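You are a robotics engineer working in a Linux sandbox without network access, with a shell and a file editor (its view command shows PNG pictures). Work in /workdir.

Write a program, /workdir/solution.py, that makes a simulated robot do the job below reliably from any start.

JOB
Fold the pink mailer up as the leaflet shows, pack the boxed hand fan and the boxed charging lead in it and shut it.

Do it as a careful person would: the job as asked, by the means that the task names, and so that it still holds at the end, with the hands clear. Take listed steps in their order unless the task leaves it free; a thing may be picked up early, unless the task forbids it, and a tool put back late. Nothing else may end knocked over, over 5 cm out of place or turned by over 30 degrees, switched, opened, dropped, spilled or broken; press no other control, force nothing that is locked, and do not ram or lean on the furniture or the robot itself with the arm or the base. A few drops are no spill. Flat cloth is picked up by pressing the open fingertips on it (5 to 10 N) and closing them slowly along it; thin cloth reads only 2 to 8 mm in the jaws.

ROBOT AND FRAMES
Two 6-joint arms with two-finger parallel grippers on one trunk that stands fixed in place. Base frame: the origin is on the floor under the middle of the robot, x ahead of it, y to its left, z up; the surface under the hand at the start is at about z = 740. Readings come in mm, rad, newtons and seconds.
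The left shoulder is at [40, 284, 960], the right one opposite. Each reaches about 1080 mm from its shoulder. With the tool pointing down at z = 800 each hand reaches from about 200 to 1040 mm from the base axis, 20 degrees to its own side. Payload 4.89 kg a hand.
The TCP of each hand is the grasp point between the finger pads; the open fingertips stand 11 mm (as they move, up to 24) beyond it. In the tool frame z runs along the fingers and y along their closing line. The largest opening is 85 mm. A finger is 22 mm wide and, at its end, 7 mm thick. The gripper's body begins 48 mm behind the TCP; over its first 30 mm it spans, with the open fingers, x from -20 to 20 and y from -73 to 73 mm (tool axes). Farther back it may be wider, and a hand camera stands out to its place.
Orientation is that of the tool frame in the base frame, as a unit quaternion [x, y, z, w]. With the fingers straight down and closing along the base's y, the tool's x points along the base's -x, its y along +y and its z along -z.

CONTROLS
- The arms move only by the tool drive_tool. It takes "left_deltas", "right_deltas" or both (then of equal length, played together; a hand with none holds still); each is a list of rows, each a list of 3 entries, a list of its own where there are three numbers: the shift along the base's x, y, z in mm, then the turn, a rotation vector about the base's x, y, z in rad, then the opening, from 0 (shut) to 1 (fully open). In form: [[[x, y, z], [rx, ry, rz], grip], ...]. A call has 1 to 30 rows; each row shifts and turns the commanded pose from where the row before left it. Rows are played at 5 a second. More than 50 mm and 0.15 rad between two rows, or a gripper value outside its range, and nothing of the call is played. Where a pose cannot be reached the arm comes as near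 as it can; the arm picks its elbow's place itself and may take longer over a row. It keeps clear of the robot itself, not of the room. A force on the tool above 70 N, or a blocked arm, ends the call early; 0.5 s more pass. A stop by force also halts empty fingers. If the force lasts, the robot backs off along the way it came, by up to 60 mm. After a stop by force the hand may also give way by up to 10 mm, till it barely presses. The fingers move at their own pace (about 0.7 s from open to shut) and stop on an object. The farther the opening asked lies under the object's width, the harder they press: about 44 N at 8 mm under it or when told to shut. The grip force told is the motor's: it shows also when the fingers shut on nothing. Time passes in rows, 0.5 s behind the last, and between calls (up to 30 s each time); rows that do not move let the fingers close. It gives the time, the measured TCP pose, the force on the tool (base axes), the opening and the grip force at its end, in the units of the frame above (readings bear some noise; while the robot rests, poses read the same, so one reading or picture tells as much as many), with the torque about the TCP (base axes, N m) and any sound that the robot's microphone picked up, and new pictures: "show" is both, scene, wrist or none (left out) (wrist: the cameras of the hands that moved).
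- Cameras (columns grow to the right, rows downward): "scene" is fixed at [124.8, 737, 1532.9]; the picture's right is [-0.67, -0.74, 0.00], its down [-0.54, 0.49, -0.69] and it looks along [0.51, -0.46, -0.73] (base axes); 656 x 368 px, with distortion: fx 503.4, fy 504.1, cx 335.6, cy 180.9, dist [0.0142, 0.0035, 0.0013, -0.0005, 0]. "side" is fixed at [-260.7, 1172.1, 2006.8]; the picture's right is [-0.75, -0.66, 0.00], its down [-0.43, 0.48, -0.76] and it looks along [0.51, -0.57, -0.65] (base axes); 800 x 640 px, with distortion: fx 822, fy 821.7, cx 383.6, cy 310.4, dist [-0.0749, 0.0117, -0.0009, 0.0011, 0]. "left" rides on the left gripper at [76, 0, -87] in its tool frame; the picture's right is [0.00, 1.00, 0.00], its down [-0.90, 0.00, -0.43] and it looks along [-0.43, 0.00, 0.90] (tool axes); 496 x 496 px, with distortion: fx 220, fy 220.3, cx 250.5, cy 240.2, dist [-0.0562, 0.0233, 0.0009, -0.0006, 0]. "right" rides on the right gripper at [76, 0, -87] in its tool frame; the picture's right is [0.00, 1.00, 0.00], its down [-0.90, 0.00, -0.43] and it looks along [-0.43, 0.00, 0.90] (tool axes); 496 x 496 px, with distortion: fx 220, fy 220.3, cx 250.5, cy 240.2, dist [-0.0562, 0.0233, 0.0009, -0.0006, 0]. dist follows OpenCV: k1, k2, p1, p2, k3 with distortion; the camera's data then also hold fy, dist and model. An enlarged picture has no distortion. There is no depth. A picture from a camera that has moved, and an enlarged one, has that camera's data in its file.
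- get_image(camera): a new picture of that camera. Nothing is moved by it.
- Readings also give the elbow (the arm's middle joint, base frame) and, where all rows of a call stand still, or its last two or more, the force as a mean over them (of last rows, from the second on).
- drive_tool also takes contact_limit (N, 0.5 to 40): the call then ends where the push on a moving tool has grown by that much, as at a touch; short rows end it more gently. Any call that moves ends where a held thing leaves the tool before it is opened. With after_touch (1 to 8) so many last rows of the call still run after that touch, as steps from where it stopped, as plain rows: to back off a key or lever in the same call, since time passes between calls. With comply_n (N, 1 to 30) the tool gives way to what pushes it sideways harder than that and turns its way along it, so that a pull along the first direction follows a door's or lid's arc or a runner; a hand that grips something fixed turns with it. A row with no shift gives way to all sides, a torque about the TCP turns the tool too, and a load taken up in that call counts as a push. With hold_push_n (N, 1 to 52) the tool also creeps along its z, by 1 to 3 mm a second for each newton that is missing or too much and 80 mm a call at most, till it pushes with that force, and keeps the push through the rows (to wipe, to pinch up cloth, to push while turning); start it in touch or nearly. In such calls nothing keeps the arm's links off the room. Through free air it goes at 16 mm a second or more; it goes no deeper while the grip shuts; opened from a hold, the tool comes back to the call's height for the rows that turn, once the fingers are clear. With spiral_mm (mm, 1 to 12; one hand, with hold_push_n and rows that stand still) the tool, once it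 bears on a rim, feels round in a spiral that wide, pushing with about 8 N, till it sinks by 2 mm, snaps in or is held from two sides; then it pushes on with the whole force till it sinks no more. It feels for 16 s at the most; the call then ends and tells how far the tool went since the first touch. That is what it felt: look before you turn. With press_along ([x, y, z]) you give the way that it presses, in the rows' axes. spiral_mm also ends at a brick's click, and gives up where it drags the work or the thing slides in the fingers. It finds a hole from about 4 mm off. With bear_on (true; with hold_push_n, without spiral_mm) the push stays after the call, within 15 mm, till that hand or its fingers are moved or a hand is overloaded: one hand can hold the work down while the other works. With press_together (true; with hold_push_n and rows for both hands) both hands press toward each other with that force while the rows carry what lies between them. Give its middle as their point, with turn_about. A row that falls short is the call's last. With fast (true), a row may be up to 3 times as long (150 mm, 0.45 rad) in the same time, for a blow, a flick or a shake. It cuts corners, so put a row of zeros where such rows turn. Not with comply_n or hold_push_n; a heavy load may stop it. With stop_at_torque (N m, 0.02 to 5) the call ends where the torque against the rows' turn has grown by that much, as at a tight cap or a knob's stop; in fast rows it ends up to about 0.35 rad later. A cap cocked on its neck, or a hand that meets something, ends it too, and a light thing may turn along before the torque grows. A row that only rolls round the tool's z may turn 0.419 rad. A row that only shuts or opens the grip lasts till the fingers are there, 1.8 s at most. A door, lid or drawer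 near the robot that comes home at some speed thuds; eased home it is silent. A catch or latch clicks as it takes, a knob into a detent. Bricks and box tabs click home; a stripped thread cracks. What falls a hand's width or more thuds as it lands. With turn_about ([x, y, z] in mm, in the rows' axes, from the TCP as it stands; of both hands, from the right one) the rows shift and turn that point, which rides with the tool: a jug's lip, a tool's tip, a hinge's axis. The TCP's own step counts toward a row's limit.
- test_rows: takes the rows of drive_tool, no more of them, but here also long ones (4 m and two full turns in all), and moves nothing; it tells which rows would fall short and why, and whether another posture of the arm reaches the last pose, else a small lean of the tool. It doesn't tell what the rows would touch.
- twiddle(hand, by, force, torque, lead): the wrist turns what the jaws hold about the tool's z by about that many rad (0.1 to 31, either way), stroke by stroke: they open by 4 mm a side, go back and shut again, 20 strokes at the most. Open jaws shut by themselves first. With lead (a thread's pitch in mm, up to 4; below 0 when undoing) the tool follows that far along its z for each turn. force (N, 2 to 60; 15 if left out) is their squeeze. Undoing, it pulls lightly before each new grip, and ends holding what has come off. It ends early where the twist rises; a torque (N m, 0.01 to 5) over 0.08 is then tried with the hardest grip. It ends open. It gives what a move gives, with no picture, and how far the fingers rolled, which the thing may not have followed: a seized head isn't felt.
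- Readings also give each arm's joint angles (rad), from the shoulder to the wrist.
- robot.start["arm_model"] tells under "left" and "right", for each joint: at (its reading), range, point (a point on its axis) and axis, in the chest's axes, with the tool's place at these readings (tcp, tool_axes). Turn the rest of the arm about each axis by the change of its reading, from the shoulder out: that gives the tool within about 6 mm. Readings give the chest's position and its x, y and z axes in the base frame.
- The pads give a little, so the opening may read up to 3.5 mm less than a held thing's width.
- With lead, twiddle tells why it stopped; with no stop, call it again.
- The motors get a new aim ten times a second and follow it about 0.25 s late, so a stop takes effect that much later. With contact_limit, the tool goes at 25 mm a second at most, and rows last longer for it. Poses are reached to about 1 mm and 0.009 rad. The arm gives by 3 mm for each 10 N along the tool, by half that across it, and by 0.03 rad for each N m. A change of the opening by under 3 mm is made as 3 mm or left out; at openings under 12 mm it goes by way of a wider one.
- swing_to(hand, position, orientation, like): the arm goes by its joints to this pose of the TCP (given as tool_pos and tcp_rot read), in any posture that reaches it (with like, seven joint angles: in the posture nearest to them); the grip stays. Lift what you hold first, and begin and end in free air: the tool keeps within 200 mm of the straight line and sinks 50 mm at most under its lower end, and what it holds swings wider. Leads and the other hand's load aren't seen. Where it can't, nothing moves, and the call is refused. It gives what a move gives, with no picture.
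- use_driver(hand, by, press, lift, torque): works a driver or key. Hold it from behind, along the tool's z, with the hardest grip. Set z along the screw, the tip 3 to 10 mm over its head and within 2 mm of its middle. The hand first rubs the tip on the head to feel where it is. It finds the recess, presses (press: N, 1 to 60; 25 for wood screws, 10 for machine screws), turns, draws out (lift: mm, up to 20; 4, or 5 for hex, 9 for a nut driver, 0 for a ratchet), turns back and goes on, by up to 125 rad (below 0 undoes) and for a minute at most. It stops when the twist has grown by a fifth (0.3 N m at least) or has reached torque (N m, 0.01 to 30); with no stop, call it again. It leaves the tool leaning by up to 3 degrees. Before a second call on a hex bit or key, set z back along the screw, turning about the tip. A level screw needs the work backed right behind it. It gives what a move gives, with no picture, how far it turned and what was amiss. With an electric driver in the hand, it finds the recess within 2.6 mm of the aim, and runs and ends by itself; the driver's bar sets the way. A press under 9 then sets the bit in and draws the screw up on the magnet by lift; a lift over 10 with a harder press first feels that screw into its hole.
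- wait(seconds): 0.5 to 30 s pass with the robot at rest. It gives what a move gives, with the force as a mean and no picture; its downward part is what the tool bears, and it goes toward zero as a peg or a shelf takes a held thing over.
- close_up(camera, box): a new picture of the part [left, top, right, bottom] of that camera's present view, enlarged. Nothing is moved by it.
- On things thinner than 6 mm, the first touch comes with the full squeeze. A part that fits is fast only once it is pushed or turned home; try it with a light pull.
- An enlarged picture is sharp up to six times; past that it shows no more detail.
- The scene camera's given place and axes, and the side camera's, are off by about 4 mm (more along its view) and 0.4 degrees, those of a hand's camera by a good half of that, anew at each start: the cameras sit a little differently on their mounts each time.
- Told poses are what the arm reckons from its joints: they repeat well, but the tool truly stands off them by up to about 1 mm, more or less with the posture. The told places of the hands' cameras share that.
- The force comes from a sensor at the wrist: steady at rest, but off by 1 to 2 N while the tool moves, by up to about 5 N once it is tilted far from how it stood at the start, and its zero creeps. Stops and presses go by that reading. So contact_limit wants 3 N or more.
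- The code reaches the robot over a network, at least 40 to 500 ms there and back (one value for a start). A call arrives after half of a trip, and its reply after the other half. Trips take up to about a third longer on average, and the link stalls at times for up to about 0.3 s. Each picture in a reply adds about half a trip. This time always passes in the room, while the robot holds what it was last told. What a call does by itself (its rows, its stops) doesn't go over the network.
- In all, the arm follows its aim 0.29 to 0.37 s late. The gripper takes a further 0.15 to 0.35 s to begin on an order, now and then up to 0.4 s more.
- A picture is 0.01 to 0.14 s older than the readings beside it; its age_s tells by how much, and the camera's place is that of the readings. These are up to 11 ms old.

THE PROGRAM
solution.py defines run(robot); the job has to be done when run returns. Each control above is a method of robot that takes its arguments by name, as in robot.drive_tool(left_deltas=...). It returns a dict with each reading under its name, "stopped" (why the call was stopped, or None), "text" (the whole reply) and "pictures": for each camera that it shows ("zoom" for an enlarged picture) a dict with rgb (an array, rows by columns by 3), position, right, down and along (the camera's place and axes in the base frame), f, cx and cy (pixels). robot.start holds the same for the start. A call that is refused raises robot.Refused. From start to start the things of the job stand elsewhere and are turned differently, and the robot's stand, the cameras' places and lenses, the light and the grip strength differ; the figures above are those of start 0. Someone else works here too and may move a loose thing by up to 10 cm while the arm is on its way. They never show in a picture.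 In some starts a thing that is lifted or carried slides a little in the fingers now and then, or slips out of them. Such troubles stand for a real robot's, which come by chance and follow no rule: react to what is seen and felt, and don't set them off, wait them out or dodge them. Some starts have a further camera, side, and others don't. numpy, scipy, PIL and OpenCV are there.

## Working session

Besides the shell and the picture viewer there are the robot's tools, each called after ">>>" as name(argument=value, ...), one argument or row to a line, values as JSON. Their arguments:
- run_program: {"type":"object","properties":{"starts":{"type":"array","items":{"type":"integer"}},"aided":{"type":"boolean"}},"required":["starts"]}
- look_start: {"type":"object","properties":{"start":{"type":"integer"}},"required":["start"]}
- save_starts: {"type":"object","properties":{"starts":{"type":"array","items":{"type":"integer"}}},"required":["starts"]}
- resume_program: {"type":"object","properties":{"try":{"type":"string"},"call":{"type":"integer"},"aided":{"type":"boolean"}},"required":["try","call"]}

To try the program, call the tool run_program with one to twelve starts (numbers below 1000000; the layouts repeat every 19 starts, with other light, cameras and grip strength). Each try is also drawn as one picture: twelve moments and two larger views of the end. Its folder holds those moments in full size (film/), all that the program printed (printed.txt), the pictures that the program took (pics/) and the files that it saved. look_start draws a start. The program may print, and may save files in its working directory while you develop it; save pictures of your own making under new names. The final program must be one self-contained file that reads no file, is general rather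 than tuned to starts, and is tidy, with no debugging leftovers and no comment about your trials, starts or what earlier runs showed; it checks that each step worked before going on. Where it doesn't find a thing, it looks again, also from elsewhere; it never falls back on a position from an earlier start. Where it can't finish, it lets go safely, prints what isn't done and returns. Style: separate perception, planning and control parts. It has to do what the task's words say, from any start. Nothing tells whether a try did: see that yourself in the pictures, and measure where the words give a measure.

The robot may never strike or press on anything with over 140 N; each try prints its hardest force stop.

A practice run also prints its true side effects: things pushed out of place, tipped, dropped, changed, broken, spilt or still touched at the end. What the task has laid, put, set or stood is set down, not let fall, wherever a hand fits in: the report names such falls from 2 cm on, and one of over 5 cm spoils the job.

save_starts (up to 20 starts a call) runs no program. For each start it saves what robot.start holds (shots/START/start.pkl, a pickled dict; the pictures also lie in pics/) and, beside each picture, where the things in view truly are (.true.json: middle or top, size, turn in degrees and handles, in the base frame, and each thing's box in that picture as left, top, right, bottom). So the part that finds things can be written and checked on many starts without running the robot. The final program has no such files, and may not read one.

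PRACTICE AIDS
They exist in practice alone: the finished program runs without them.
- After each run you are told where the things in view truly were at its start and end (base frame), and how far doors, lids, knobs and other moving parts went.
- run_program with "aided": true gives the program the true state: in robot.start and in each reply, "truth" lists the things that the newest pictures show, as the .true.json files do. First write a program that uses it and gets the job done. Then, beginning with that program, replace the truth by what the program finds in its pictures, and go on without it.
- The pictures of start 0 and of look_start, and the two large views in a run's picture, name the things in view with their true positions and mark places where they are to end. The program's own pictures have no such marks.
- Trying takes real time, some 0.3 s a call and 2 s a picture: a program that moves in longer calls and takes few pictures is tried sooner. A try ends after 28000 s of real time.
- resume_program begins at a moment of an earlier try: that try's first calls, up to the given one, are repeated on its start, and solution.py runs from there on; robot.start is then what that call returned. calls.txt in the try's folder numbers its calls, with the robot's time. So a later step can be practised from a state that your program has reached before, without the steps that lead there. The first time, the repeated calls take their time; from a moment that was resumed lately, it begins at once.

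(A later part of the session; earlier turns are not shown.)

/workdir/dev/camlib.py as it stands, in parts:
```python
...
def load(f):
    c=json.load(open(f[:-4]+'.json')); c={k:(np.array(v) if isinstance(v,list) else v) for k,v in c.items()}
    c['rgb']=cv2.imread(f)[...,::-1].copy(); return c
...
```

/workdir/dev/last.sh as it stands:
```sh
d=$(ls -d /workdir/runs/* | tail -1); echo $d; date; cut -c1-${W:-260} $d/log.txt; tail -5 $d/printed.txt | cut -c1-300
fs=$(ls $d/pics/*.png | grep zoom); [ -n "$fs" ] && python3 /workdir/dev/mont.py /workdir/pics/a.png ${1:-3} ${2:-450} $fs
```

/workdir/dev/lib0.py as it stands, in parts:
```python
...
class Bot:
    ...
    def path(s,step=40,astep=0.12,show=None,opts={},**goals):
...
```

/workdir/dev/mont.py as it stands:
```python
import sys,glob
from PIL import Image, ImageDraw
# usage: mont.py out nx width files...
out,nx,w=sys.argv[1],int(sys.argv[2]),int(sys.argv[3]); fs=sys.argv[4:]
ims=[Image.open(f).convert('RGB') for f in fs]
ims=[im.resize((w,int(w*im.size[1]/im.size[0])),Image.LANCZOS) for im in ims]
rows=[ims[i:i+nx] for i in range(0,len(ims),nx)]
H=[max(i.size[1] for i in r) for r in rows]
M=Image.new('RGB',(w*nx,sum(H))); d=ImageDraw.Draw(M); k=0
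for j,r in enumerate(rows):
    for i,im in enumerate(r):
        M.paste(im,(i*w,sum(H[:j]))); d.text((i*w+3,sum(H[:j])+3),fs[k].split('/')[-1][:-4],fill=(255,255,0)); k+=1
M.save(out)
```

```bash
bash /workdir/dev/last.sh 2 500 | grep -v "touch's"
```

```text
/workdir/runs/012_start5
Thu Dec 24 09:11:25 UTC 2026
bear       L [-0.2 50.4  3.1] [-0.3 -2.5  9. ] R [390.   33.6 261. ] [ 0.4 -0.2 -0.2] m[672.0, 166.0, 741.0] -92.0 t0 
dragged    L [-0.1 52.3  2.6] [-0.7  5.3  8.8] R [374.9 112.1 260.8] [ 0.2 -0.3  0. ] m[672.0, 166.0, 741.0] -92.0 t0 
   ! {'left hand out of reach, approached as far as the arm can': 'row 13 (row 13: joint 3 at its end (1 is at the shoulder); short by 21.0 mm and 0.087 rad)'}
hold       L [ 45.8 254.   78.2] [-0.   0.2  0.1] R [195.5  -0.2   7.4] [ 2.  -9.4 38.7] m[672.0, 166.0, 742.0] -92.0 t0 RIW=1 RWT=-1
   ! {'left hand out of reach, approached as far as the arm can': 'row 1 (row 1: joint 3 at its end (1 is at the shoulder); short by 29.0 mm and 0.105 rad)'}
   ! {'left hand out of reach, approached as far as the arm can': 'row 3 (row 3: joint 3 at its end (1 is at the shoulder); short by 4.0 mm and 0.017 rad)'}
in         L [ 34.1 316.9   6.5] [-0.2 -0.6 -0.3] R [195.2 -41.8   7.1] [ 1.3 -7.3 40.7] m[672.0, 166.0, 742.0] -92.0 t0 RIW=1 RWT=-1
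   ! {'left hand out of reach, approached as far as the arm can': 'row 1 (row 1: joint 3 at its end (1 is at the shoulder); short by 29.0 mm and 0.087 rad)'}
pry28      L [ 34.4 316.4   6.8] [-0.5 -0.5 -0.1] R [195.2 -41.8   7.1] [ 1.3 -7.2 40.6] m[672.0, 166.0, 742.0] -92.0 t0 RIW=1 RWT=-1
   ! {'left hand out of reach, approached as far as the arm can': 'row 1 (row 1: joint 3 at its end (1 is at the shoulder); short by 23.0 mm and 0.035 rad)'}
   ! {'left hand out of reach, approached as far as the arm can': 'row 2 (row 2: joint 3 at its end (1 is at the shoulder); short by 4.0 mm and 0.017 rad)'}
in         L [ 34.5 316.5   7.3] [ 0.  -0.4 -0.4] R [195.2 -41.8   7.1] [ 1.6 -7.2 40.8] m[672.0, 166.0, 742.0] -92.0 t0 RIW=1 RWT=-1
   ! {'left hand out of reach, approached as far as the arm can': 'row 1 (row 1: joint 3 at its end (1 is at the shoulder); short by 29.0 mm and 0.087 rad)'}
pry32      L [ 35.7 315.6   7.6] [-0.4 -0.4 -0.3] R [195.2 -41.8   7.1] [ 1.7 -7.2 41. ] m[672.0, 166.0, 742.0] -92.0 t0 RIW=1 RWT=-1
   ! {'left hand out of reach, approached as far as the arm can': 'row 1 (row 1: joint 3 at its end (1 is at the shoulder); short by 22.0 mm and 0.035 rad)'}
el20       L [ 35.6 315.9   8.7] [-0.5 -0.3 -0.7] R [195.2   0.7   7.1] [ 1.1 -6.9 40.6] m[673.0, 166.0, 742.0] -92.0 t0 RIW=1 RWT=-1
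   ! {'left hand out of reach, approached as far as the arm can': 'row 1 (row 1: joint 3 at its end (1 is at the shoulder); short by 19.0 mm and 0.017 rad)'}
el45       L [ 37.4 312.2  28.2] [ 0.2 -0.2 -0.1] R [195.2   0.7   7.1] [ 0.8 -6.1 39.9] m[673.0, 166.0, 742.0] -92.0 t0 RIW=1 RWT=-1
el75       L [ 50.4 135.7 244.7] [ 0.5 -0.2  0.6] R [195.2   0.8   7.1] [ 2.  -6.5 40.1] m[673.0, 166.0, 742.0] -92.0 t0 RIW=1 RWT=-1
el115      L [ 50.3 -46.2 228.4] [-0.   0.2 -0.1] R [195.2   0.8   7.1] [ 1.8 -6.4 40.2] m[673.0, 166.0, 742.0] -92.0 t0 RIW=1 RWT=-1
free       L [ 50.2 208.8 263. ] [0.5 0.6 0.2] R [195.2   1.    7.1] [ 0.6 -5.1 39.2] m[673.0, 166.0, 742.0] -92.0 t0 RIW=1 RWT=-1
```

```bash
cd /workdir; ls; ls dev runs; cat dev/lib0.py; cat dev/e4.py
```

```text
dev
pics
runs
shots
solution.py
start0
dev:
camlib.py
e1.py
e2.py
e3.py
e4.py
last.sh
lib0.py
mont.py

runs:
002_start1
003_start5
004_start3
005_start5
006_start5
007_start5
008_start5
009_start5
010_start5
011_start5
012_start5
import numpy as np, json, pickle
from scipy.spatial.transform import Rotation as Rot
np.set_printoptions(precision=1, suppress=True, linewidth=200)
def unit(v):
    v=np.asarray(v,float); return v/np.linalg.norm(v)
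def axes(z,x):
    z=unit(z); x=np.asarray(x,float); x=unit(x-z*(x@z)); return np.column_stack([x,np.cross(z,x),z])
LOG=open('log.txt','w')
def log(*a):
    print(*a,file=LOG); LOG.flush()
class Bot:
    def __init__(s,robot):
        s.r=robot; s.last=robot.start; s.cmd={}; s.T={}; s.cams={}
        s.note(robot.start)
        if 'left_tool_pos' not in s.last: s.last=robot.wait(seconds=0.5)
        for h in ('left','right'):
            p,R=s.pose(h); s.cmd[h]=[p,R,min(1,max(0,s.last[h+'_finger_gap']/85))]
    def note(s,o):
        s.now={t['name'].replace('pink mailer','m'):t for t in o.get('truth') or []}
        s.T.update(s.now)
        for c,p in o.get('pictures',{}).items(): s.cams[c]=p
    def ang(s):
        m=s.T['m']
        return f"m{m['centre']} {m['yaw']} t{m['tilt']} "+' '.join(''.join(w[0] for w in n.split()[1:]).upper()+f"={t['now']:.0f}" for n,t in sorted(s.now.items()) if n.startswith('m ') and 'now' in t and abs(t['now'])>=0.6)
    def pose(s,h):
        return np.array(s.last[h+'_tool_pos'],float),Rot.from_quat(s.last[h+'_tcp_rot']).as_matrix()
    def force(s,h): return np.array(s.last[h+'_wrist_force'],float)
    def zoom(s,cam,p,size):
        if cam in ('left','right'):
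            t,R=s.pose(cam); pos=t+R@[76,0,-87]; A=np.array([R@[0,1,0],R@[-0.9027,0,-0.43],R@[-0.43,0,0.9027]]); f,cx,cy=220,248,248; W,H=496,496
        else:
            if cam not in s.cams: s.note(s.r.get_image(camera=cam))
            c=s.cams[cam]; pos=c['position']; A=np.array([c['right'],c['down'],c['along']]); f,cx,cy=c['f'],c['cx'],c['cy']; H,W=c['rgb'].shape[:2]
        v=A@(np.asarray(p)-pos); u,w,r=cx+f*v[0]/v[2],cy+f*v[1]/v[2],f*size/2/v[2]
        o=s.r.close_up(camera=cam,box=[int(max(0,u-r)),int(max(0,w-r*H/W)),int(min(W,u+r)),int(min(H,w+r*H/W))]); s.note(o); return o
    def path(s,step=40,astep=0.12,show=None,opts={},**goals):
        rows={h:[] for h in goals}
        for i in range(max(len(v) for v in goals.values())):
            n=1; G={}
            for h,v in goals.items():
                p,R,g=v[min(i,len(v)-1)]
                p0,R0,g0=s.cmd[h]; p=p0 if p is None else np.asarray(p,float); R=R0 if R is None else R; g=g0 if g is None else g
                rv=Rot.from_matrix(R@R0.T).as_rotvec(); G[h]=(p-p0,rv,g); s.cmd[h]=[p,R,g]
                n=max(n,int(np.ceil(np.linalg.norm(p-p0)/step)),int(np.ceil(np.linalg.norm(rv)/astep)))
            for h,(d,rv,g) in G.items(): rows[h]+=[[(d/n).tolist(),(rv/n).tolist(),float(g)]]*n
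        n=len(rows[h])
        for k in range(0,n,30):
            kw={h+'_deltas':rows[h][k:k+30] for h in rows}
            if show and k+30>=n: kw['show']=show
            s.last=s.r.drive_tool(**kw,**opts); s.note(s.last)
            ex={k:v for k,v in s.last.items() if not k.startswith(('left_','right_','chest','left joints','right joints')) and k not in('stops so far','text','time','truth','pictures') and v is not None}
            if ex: log('   !',str({k:v for k,v in ex.items() if not k.startswith('stopped in')})[:200].replace('the force on the tool changed by as much as was asked; the commanded pose now lies on the row','touch'))
            if s.last['stopped']: break
        for h in goals:
            p,R=s.pose(h)
            if s.last['stopped'] or np.linalg.norm(p-s.cmd[h][0])>8 or 'hold_push_n' in opts: s.cmd[h][:2]=p,R
        return s.last
    def move(s,step=40,astep=0.12,show=None,opts={},**goals):
        return s.path(step,astep,show,opts,**{h:[v] for h,v in goals.items()})
def tipz(g): return 11+np.sqrt(57.5**2-(37-42.5*(1-g))**2)-44
sin=lambda d:np.sin(np.radians(d)); cos=lambda d:np.cos(np.radians(d))
class Fr:
    def __init__(s,b):
        m=b.T['m']; s.M=Rot.from_euler('z',m['yaw'],degrees=True).as_matrix(); s.c=np.array(m['centre'],float); s.c[2]=740
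    def __call__(s,p,R,g,pt=None):
        R=s.M@R; pt=[0,0,tipz(g)] if pt is None else pt
        return (s.c+s.M@np.asarray(p,float)-R@np.asarray(pt,float),R,g)
    def w(s,p): return s.c+s.M@np.asarray(p,float)
    def at(s,b,h,pt=None):
        p,R=b.pose(h); pt=[0,0,tipz(b.cmd[h][2])] if pt is None else pt
        return s.M.T@(p+R@np.asarray(pt,float)-s.c)
    def rep(s,b,tag,ptl=None,ptr=None):
        log(f"{tag:10s} L",s.at(b,'left',ptl),s.M.T@b.force('left'),'R',s.at(b,'right',ptr),s.M.T@b.force('right'),b.ang())

HAND={-1:'left',1:'right'}
def tool(d,cam): return axes(-np.asarray(d,float),cam)
def go(b,h,wps,**k): return b.path(**{h:list(wps)},**k)
def sync(b,h):
    p,R=b.pose(h)
    if np.linalg.norm(p-b.cmd[h][0])>1.0: b.cmd[h][:2]=p,R
def rise(b,h,dz,v=(0,0,1)):
    sync(b,h); go(b,h,[(b.cmd[h][0]+np.array(v)*dz,None,None)]); sync(b,h)
def wait(b,t): b.last=b.r.wait(seconds=t); b.note(b.last)
def bear(b,h,n): go(b,h,[(None,None,None)]*5,opts=dict(hold_push_n=n,bear_on=True,press_along=[0,0,-1]))
def snap(b,F,p=(0,30,60),size=600,cam='side'): b.zoom(cam,F.w(p),size)
def pry(b,F,h,edge,out,cam,r,tops):
    """edge: point on the flap's free edge, out: unit vector from hinge to edge"""
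    out=np.array(out,float); up=np.array([0,0,1.]); edge=np.array(edge,float)
    R=tool(out*sin(3)+up*cos(3),cam); A=[0,42.5*np.sign(R[:,1]@out),11]
    P=lambda o,z:F(edge+out*o+up*z,R,1,A)
    go(b,h,[P(7,40),P(7,10),P(7,4)])
    go(b,h,[P(7,-4)],step=0.5,opts=dict(contact_limit=3)); z=F.at(b,h,A)[2]-0.7
    for i,top in enumerate(tops):
        if i: go(b,h,[P(8,r*sin(tops[i-1])),P(8,10),P(7,3),P(7,z)])
        go(b,h,[P(-3,z)],step=2); F.rep(b,'in',A,A)
        go(b,h,[P((r-3)*cos(a)-r+1.5*sin(a),z+0.4+1.5+(r-3)*sin(a)-1.5*cos(a)-(2*a/top if i else 0)) for a in np.linspace(0,top,4)[1:]]); F.rep(b,f'pry{top}',A,A)
    return R,A
def drag(b,h,goal,yaw):
    F=Fr(b); R=tool([0,0,1],[0,-1,0])
    go(b,h,[F([0,50,100],R,1),F([0,50,8],R,1)])
    bear(b,h,10); F.rep(b,'bear')
    p=F.at(b,h); G=Fr(b); G.c[:2]=goal; G.M=Rot.from_euler('z',yaw,degrees=True).as_matrix()
    go(b,h,[G(p,R,1)],step=8,astep=0.04,opts=dict(hold_push_n=10)); G.rep(b,'dragged')
    rise(b,h,60)
def run(robot):
    b=Bot(robot)
    drag(b,'left',[580,150],-90)
    F=Fr(b); Rh=tool([sin(30),0,cos(30)],[1,0,0])
    b.move(left=F([50,300,80],tool([0,0,1],[-1,0,0]),1),right=F([195,0,100],Rh,1))
    go(b,'right',[F([195,0,12],Rh,1)]); bear(b,'right',40); F.rep(b,'hold')
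    R,A=pry(b,F,'left',[50,340,0],[0,1,0],[-1,0,0],70,(28,32))
    P=lambda e,r=268,dz=0:F([50,66.5+r*cos(e)+1,1.5+r*sin(e)-dz],R,1,A)
    for es in (((10,4),(15,5),(20,5)),((27,5),(35,5),(45,7)),((55,10),(65,13),(75,15)),((85,15),(95,15),(105,15),(115,15))):
        go(b,'left',[P(e,dz=dz) for e,dz in es]); F.rep(b,f'el{es[-1][0]}',A)
    snap(b,F); wait(b,5)
    go(b,'left',[P(e,dz=15) for e in (105,95,85,75,65,58)]); rise(b,'left',50); F.rep(b,'free',A)
    snap(b,F)
```

View /workdir/start0/pics/000_scene.png

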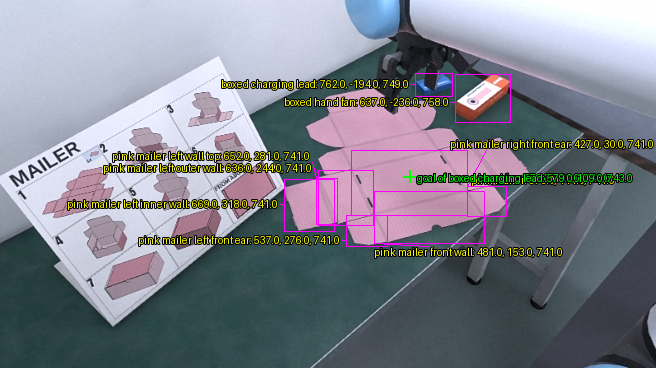

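```bash
cd /workdir; ls pics | head -50; python3 -c "
import json
d=json.load(open('shots/5/pics/000_scene.true.json')) if __import__('os').path.exists('shots/5/pics/000_scene.true.json') else None
print(json.dumps(d)[:3500])
"; ls shots/5 shots/5/pics; cat dev/last.sh; cat dev/camlib.py
```

```text
a.png
b.png
leaf.png
m_scene.png
m_side.png
{"time_s": 0.0, "things": [{"name": "pink mailer", "centre": [672.0, 166.0, 741.0], "size": [216.0, 133.0, 3.0], "yaw": -92.0, "tilt": 0, "foot_top_z": [740.0, 743.0], "box": [332, 145, 374, 192]}, {"name": "boxed hand fan", "centre": [630.0, -183.0, 758.0], "size": [165.0, 50.0, 36.0], "yaw": 29.0, "tilt": 0, "foot_top_z": [740.0, 776.0], "box": [330, 87, 367, 116]}, {"name": "pink mailer inside", "top": [676.0, 166.0, 743.0], "size": [172.0, 106.0], "yaw": -92.0}, {"name": "boxed charging lead", "centre": [839.0, -143.0, 749.0], "size": [85.0, 45.0, 18.0], "yaw": -35.0, "tilt": 0, "foot_top_z": [740.0, 758.0], "box": [289, 106, 312, 121]}, {"name": "pink mailer left front ear", "centre": [574.0, 305.0, 741.0], "handles": [[579.0, 329.0, 741.0]], "moves": "turns", "axis": [1.0, -0.04, 0.0], "pivot": [571.0, 275.0, 741.0], "now": -0.0, "shut_open": [90.0, 0.0], "box": [375, 187, 394, 203]}, {"name": "pink mailer left outer wall", "centre": [677.0, 312.0, 741.0], "moves": "turns", "axis": [1.0, -0.04, 0.0], "pivot": [676.0, 274.0, 741.0], "now": -0.0, "shut_open": [90.0, 0.0], "box": [337, 189, 377, 210]}, {"name": "pink mailer left wall top", "centre": [678.0, 353.0, 741.0], "moves": "turns", "axis": [1.0, -0.04, 0.0], "pivot": [678.0, 349.0, 741.0], "now": 0.0, "shut_open": [90.0, 0.0], "box": [340, 206, 376, 211]}, {"name": "pink mailer left inner wall", "centre": [680.0, 393.0, 741.0], "handles": [[681.0, 422.0, 741.0]], "moves":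 "turns", "axis": [1.0, -0.04, 0.0], "pivot": [679.0, 356.0, 741.0], "now": 0.0, "shut_open": [90.0, 0.0], "box": [340, 208, 379, 230]}, {"name": "electric cross screwdriver", "centre": [663.0, -521.0, 899.0], "size": [42.0, 42.0, 134.0], "yaw": 0.0, "tilt": 0, "foot_top_z": [832.0, 966.0]}, {"name": "pink mailer right inner wall", "centre": [664.0, -61.0, 741.0], "handles": [[663.0, -90.0, 741.0]], "moves": "turns", "axis": [-1.0, 0.04, 0.0], "pivot": [665.0, -24.0, 741.0], "now": 0.0, "shut_open": [90.0, 0.0], "box": [330, 117, 362, 132]}, {"name": "cross screwdriver", "centre": [748.0, -521.0, 841.0], "size": [32.0, 28.0, 190.0], "yaw": 0.0, "tilt": 1, "foot_top_z": [746.0, 936.0], "box": [308, 20, 315, 46]}, {"name": "pink mailer right wall top", "centre": [665.0, -21.0, 741.0], "moves": "turns", "axis": [-1.0, 0.04, 0.0], "pivot": [665.0, -17.0, 741.0], "now": 0.0, "shut_open": [90.0, 0.0], "box": [331, 130, 362, 134]}, {"name": "pink mailer front wall", "centre": [568.0, 170.0, 741.0], "moves": "turns", "axis": [0.04, 1.0, 0.0], "pivot": [605.0, 168.0, 741.0], "now": 0.0, "shut_open": [90.0, 0.0], "box": [365, 144, 393, 189]}, {"name": "way bar (green end pushed in: it drives in; red: o", "centre": [663.0, -526.0, 848.0], "moves": "slides", "axis": [0.0, -1.0, -0.01], "now": 5.0, "shut_open": [-5.0, 5.0]}, {"name": "pink mailer left back ear", "centre": [779.0, 298.0, 741.0], "handles": [[776.0, 322.0, 741.0]], "moves": "turns", "axis": [1.0, -0.04, 0.0], "pivot": [780.0, 267.0, 741.0], "now": 0.0, "shut_open": [90.0, 0.0], "box": [318, 191, 338, 208]}, {"name": "pink mailer right outer wall", "centre": [667.0, 20.0, 741.0], "moves": "turns", "axis": [-1.0, 0.04, 0.0], "pivot": [668.0, 58.0, 741.0], "now": -0.0, "shut_open": [90.0, 0.0], "box": [330, 131, 365, 148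]}]}
shots/5:
pics
start.pkl

shots/5/pics:
000_left.json
000_left.png
000_left.true.json
000_right.json
000_right.png
000_right.true.json
000_scene.json
000_scene.png
000_scene.true.json
000_side.json
000_side.png
000_side.true.json
d=$(ls -d /workdir/runs/* | tail -1); echo $d; date; cut -c1-${W:-260} $d/log.txt; tail -5 $d/printed.txt | cut -c1-300
fs=$(ls $d/pics/*.png | grep zoom); [ -n "$fs" ] && python3 /workdir/dev/mont.py /workdir/pics/a.png ${1:-3} ${2:-450} $fs
import numpy as np, cv2, json
def load(f):
    c=json.load(open(f[:-4]+'.json')); c={k:(np.array(v) if isinstance(v,list) else v) for k,v in c.items()}
    c['rgb']=cv2.imread(f)[...,::-1].copy(); return c
def project(c,P):
    d=np.asarray(P,float)-c['position']; z=d@c['along']; x=d@c['right']/z; y=d@c['down']/z
    if c.get('dist') is not None:
        k1,k2,p1,p2,k3=c['dist']; r=x*x+y*y; k=1+r*(k1+r*(k2+r*k3))
        x,y=x*k+2*p1*x*y+p2*(r+2*x*x),y*k+p1*(r+2*y*y)+2*p2*x*y
    return np.stack([c['cx']+c['f']*x,c['cy']+c.get('fy',c['f'])*y],-1)
def ortho(c,o,ex,ey,xr,yr,s):
    X,Y=np.meshgrid(np.arange(xr[0],xr[1],1/s),np.arange(yr[1],yr[0],-1/s))
    uv=project(c,np.asarray(o)+X[...,None]*np.asarray(ex)+Y[...,None]*np.asarray(ey)).astype(np.float32)
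    return cv2.remap(c['rgb'],uv[...,0],uv[...,1],cv2.INTER_LINEAR),uv
def grid(im,xr,yr,s,d=20):
    im=im.copy(); o=im.copy()
    for x in range(int(np.ceil(xr[0]/d))*d,xr[1],d):
        u=int((x-xr[0])*s); cv2.line(o,(u,0),(u,im.shape[0]),(0,255,255),1)
    for y in range(int(np.ceil(yr[0]/d))*d,yr[1],d):
        v=int((yr[1]-y)*s); cv2.line(o,(0,v),(im.shape[1],v),(0,255,255),1)
    im=cv2.addWeighted(im,0.8,o,0.2,0)
    for x in range(int(np.ceil(xr[0]/d))*d,xr[1],d): cv2.putText(im,str(x),(int((x-xr[0])*s)-10,10),0,0.35,(255,255,0),1)
    for y in range(int(np.ceil(yr[0]/d))*d,yr[1],d): cv2.putText(im,str(y),(0,int((yr[1]-y)*s)+3),0,0.35,(255,255,0),1)
    return im
```

View /workdir/pics/leaf.png

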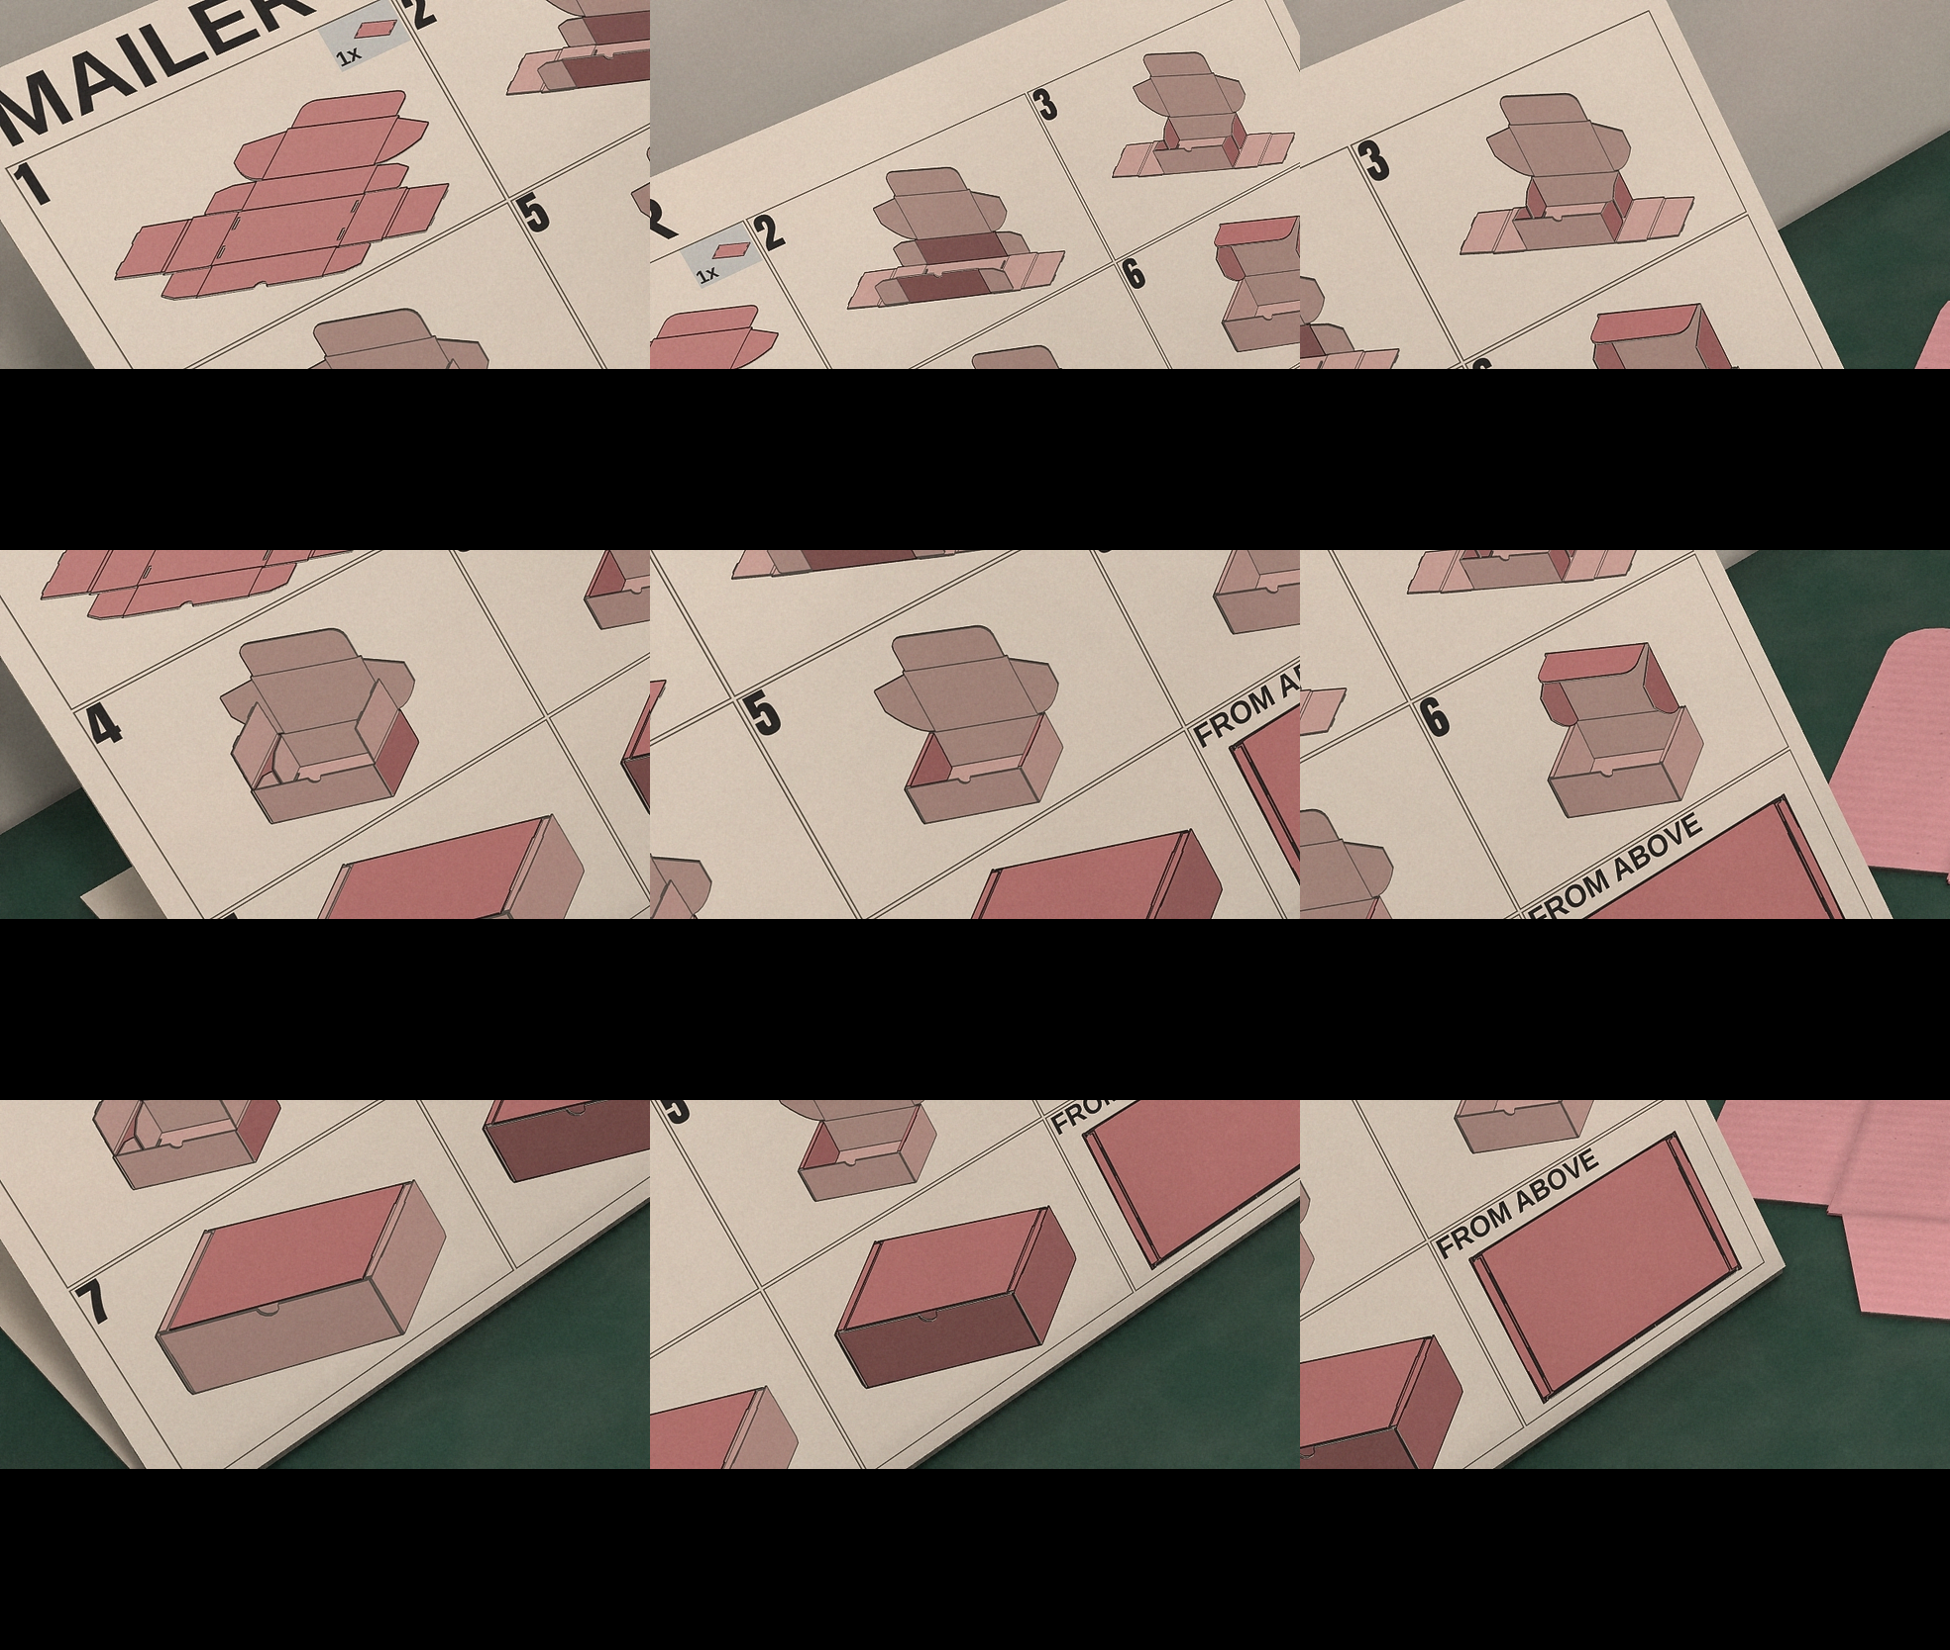

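```bash
cd /workdir; cat dev/e3.py; ls runs/012_start5 runs/012_start5/film; cat runs/011_start5/log.txt | cut -c1-220 | tail -30; python3 - <<'E'
import json,glob
for s in range(19):
    T={}
    for f in glob.glob(f'shots/{s}/pics/*.true.json'):
        for t in json.load(open(f))['things']: T[t['name']]=t
    m=T['pink mailer']; f=T.get('boxed hand fan'); l=T.get('boxed charging lead')
    print(s,m['centre'][:2],m['yaw'],'fan',f and (f['centre'][:2],f['yaw']),'lead',l and (l['centre'][:2],l['yaw']), 'side' if glob.glob(f'shots/{s}/pics/000_side.png') else '')
E
```

```text
def run(robot):
    b=Bot(robot); F=Fr(b)
    RL=lambda t:axes([0,sin(t),-cos(t)],[-1,0,0]); g=1; A=[0,-42.5,11]; X=-35
    P=lambda a,r=60,t=45:F([X,-66.5-r*cos(a)-1.5*sin(a),1.5+r*sin(a)-1.5*cos(a)],RL(t),1,A)
    def go(a0,a1,tag=''):
        b.path(left=[P(q) for q in np.linspace(a0,a1,8)]); F.rep(b,f'{a1}{tag}',A)
    def wait(t): b.last=robot.wait(seconds=t); b.note(b.last); F.rep(b,f'wait{t}',A)
    go(30,135); go(135,50); wait(10)
    go(50,135); wait(20); go(135,50)
    for i in range(3): b.path(left=[P(q) for q in [70,95,115,135,135,135,115,95,70,50]*3]); F.rep(b,'cyc',A)
    go(50,175); go(175,50)
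    go(50,195); b.zoom('side',F.w([0,-30,0]),450); go(195,50); wait(5)
    # side flap
    RS=lambda t:axes([sin(t),0,-cos(t)],[0,-1,0]); A=[0,42.5,11]; Rl=RS(3)
    b.path(left=[F([X,-150,150],RL(20),1),F([-268,0,150],Rl,1,A),F([-268,0,5],Rl,1,A)])
    b.move(left=F([-268,0,-4],Rl,g,A),step=0.5,opts=dict(contact_limit=3)); z=F.at(b,'left',A)[2]-0.7
    for top in (36,48,60):
        F=Fr(b)
        b.move(left=F([-268,0,z],Rl,g,A),step=8)
        b.move(left=F([-257.5,0,z],Rl,g,A),step=2); F.rep(b,'in',A)
        r=70.5
        b.path(left=[F([-186.7-r*cos(a)-1.5*sin(a),0,1.5+r*sin(a)-1.5*cos(a)],Rl,g,A) for a in range(12,top+1,12)]); F.rep(b,f'lifted{top}',A)
        b.move(left=F([-275,0,60],Rl,g,A)); F.rep(b,'free',A)
    b.zoom('side',F.w([-100,-30,0]),450)
runs/012_start5:
calls.txt
film
film.png
log.txt
pics
printed.txt
solution.py

runs/012_start5/film:
00_0s.png
01_8s.png
02_14s.png
03_25s.png
04_32s.png
05_39s.png
06_53s.png
07_59s.png
08_65s.png
09_72s.png
10_81s.png
11_85s.png
   ! {'stops so far': '1, the hardest at 70 N'}
50         L [ -35.3 -106.    44.4] [-2.8 -3.4 -4.4] R [39.6 42.3  8.1] [ 1.7 -0.6  5.1] m[682.0, 167.0, 741.0] -94.0 t0 FW=82 LFE=-10 RBE=1 RFE=-10
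   ! {'stops so far': '1, the hardest at 70 N'}
195        L [-34.8 -12.7  -1.2] [ -3.5 -14.9  26.6] R [40.  41.9  8.1] [1.1 0.1 5. ] m[690.0, 166.0, 741.0] -95.0 t0 FW=149 LFE=-34 RBE=1 RFE=-34
   ! {'stops so far': '1, the hardest at 70 N'}
50         L [ -35.7 -102.8   33. ] [-2.9 -4.1 -4.7] R [39.9 42.   8.1] [ 2.7 -1.4  6.4] m[690.0, 166.0, 741.0] -95.0 t0 FW=89 LFE=-35 RBE=1 RFE=-35 RLW=1
wait5      L [ -36.  -102.3   33.4] [-3.2 -3.9 -4.7] R [39.9 42.   8.1] [ 1.9 -1.1  5.9] m[690.0, 167.0, 741.0] -95.0 t0 FW=89 LFE=-35 RBE=1 RFE=-35 RLW=1
   ! {'stops so far': '1, the hardest at 70 N'}
   ! {'stopped': "stopped in row 11 (left hand): touch's line, as far along as the tool got", 'stops so far': '1, the
   ! {'stops so far': '1, the hardest at 70 N'}
   ! {'stops so far': '1, the hardest at 70 N'}
in         L [-259.     0.2    2.9] [-1.9 -1.1  2.6] R [40.1 27.3  8.3] [ 0.8 -0.1  0.9] m[691.0, 165.0, 741.0] -95.0 t0 FW=89 LFE=-35 RBE=1 RFE=-35
   ! {'stops so far': '1, the hardest at 70 N'}
lifted36   L [-245.    -0.1   41.6] [-0.1 -0.4 -0.7] R [40.  27.2  8.3] [0.4 0.3 0.6] m[691.0, 165.0, 741.0] -95.0 t0 FW=89 LFE=-34 RBE=1 RFE=-34
   ! {'stops so far': '1, the hardest at 70 N'}
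free       L [-275.7    0.1   59.6] [-0.  -0.7 -0.1] R [40.1 27.4  8.4] [ 0.9 -0.1  0.3] m[691.0, 165.0, 741.0] -95.0 t0 FW=89 LFE=-34 RBE=1 RFE=-34
   ! {'stops so far': '1, the hardest at 70 N'}
   ! {'stops so far': '1, the hardest at 70 N'}
in         L [-258.    -0.3    1.8] [-1.6 -0.5  1.3] R [38.2 26.1  8.3] [ 0.8 -0.1  0.7] m[691.0, 161.0, 741.0] -95.0 t0 FW=89 LFE=-34 RBE=1 RFE=-34
   ! {'stops so far': '1, the hardest at 70 N'}
lifted48   L [-235.6   -0.8   52.3] [ 0.3 -0.3 -0.1] R [38.1 26.1  8.3] [ 0.4 -0.1  0.3] m[691.0, 161.0, 741.0] -95.0 t0 FW=89 LFE=-34 RBE=1 RFE=-34
   ! {'stops so far': '1, the hardest at 70 N'}
free       L [-275.6   -0.9   59.1] [0.2 0.1 0. ] R [38.2 26.1  8.3] [ 1.1 -0.1  0.9] m[691.0, 161.0, 741.0] -95.0 t0 FW=89 LFE=-34 RBE=1 RFE=-34
   ! {'stops so far': '1, the hardest at 70 N'}
   ! {'stops so far': '1, the hardest at 70 N'}
in         L [-258.4   -1.5    1. ] [-1.1 -0.7 -0.1] R [34.2 25.7  8.3] [ 0.8 -0.5  0.8] m[692.0, 157.0, 741.0] -95.0 t0 FW=88 LFE=-34 RBE=1 RFE=-34
   ! {'stops so far': '1, the hardest at 70 N'}
lifted60   L [-223.9   -1.4   61. ] [ 0.1 -0.3 -0.1] R [34.1 25.7  8.3] [ 0.2 -0.4  0.4] m[692.0, 156.0, 741.0] -95.0 t0 FW=88 LFE=-34 LWT=1 RBE=1 RFE=-34
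   ! {'stops so far': '1, the hardest at 70 N'}
free       L [-276.    -1.    58.9] [-0.2 -0.1  0. ] R [34.3 25.7  8.3] [ 1.  -0.1  0.5] m[692.0, 156.0, 741.0] -95.0 t0 FW=88 LFE=-34 LWT=1 RBE=1 RFE=-34
0 [576.0, 111.0] -114.0 fan ([637.0, -236.0], 93.0) lead ([762.0, -194.0], 73.0) side
1 [645.0, 202.0] -60.0 fan ([742.0, -208.0], -117.0) lead ([616.0, -165.0], 165.0) side
2 [579.0, 151.0] -102.0 fan ([646.0, -226.0], -38.0) lead ([872.0, -91.0], 144.0) side
3 [589.0, 142.0] -85.0 fan ([652.0, -192.0], 171.0) lead ([903.0, -57.0], 30.0) side
4 [674.0, 67.0] -86.0 fan ([914.0, -215.0], -177.0) lead ([673.0, -284.0], 114.0) side
5 [672.0, 166.0] -92.0 fan ([630.0, -183.0], 29.0) lead ([839.0, -143.0], -35.0) side
6 [668.0, 113.0] -103.0 fan ([913.0, -216.0], 176.0) lead ([750.0, -193.0], -147.0) side
7 [697.0, 121.0] -81.0 fan ([688.0, -216.0], -26.0) lead ([835.0, -182.0], -83.0) side
8 [661.0, 166.0] -92.0 fan ([614.0, -175.0], -153.0) lead ([856.0, -171.0], -97.0) side
9 [631.0, 104.0] -91.0 fan ([778.0, -234.0], -87.0) lead ([874.0, -177.0], -83.0) side
10 [670.0, 133.0] -98.0 fan ([713.0, -230.0], -113.0) lead ([909.0, -132.0], -103.0) side
11 [691.0, 200.0] -64.0 fan ([625.0, -52.0], -40.0) lead ([784.0, -134.0], -145.0) side
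12 [603.0, 268.0] -104.0 fan ([526.0, -90.0], 26.0) lead ([756.0, -99.0], -48.0) side
13 [641.0, 87.0] -121.0 fan ([547.0, -326.0], -161.0) lead ([715.0, -255.0], 81.0) side
14 [570.0, 144.0] -73.0 fan ([519.0, -158.0], 141.0) lead ([648.0, -187.0], -92.0) side
15 [622.0, 173.0] -105.0 fan ([669.0, -186.0], -85.0) lead ([872.0, -131.0], -150.0) side
16 [636.0, 176.0] -86.0 fan ([628.0, -204.0], -26.0) lead ([858.0, -189.0], 147.0) side
17 [629.0, 231.0] -106.0 fan ([586.0, -157.0], 72.0) lead ([897.0, -72.0], 80.0) side
18 [630.0, 38.0] -103.0 fan ([583.0, -269.0], 167.0) lead ([867.0, -297.0], 126.0) side
```

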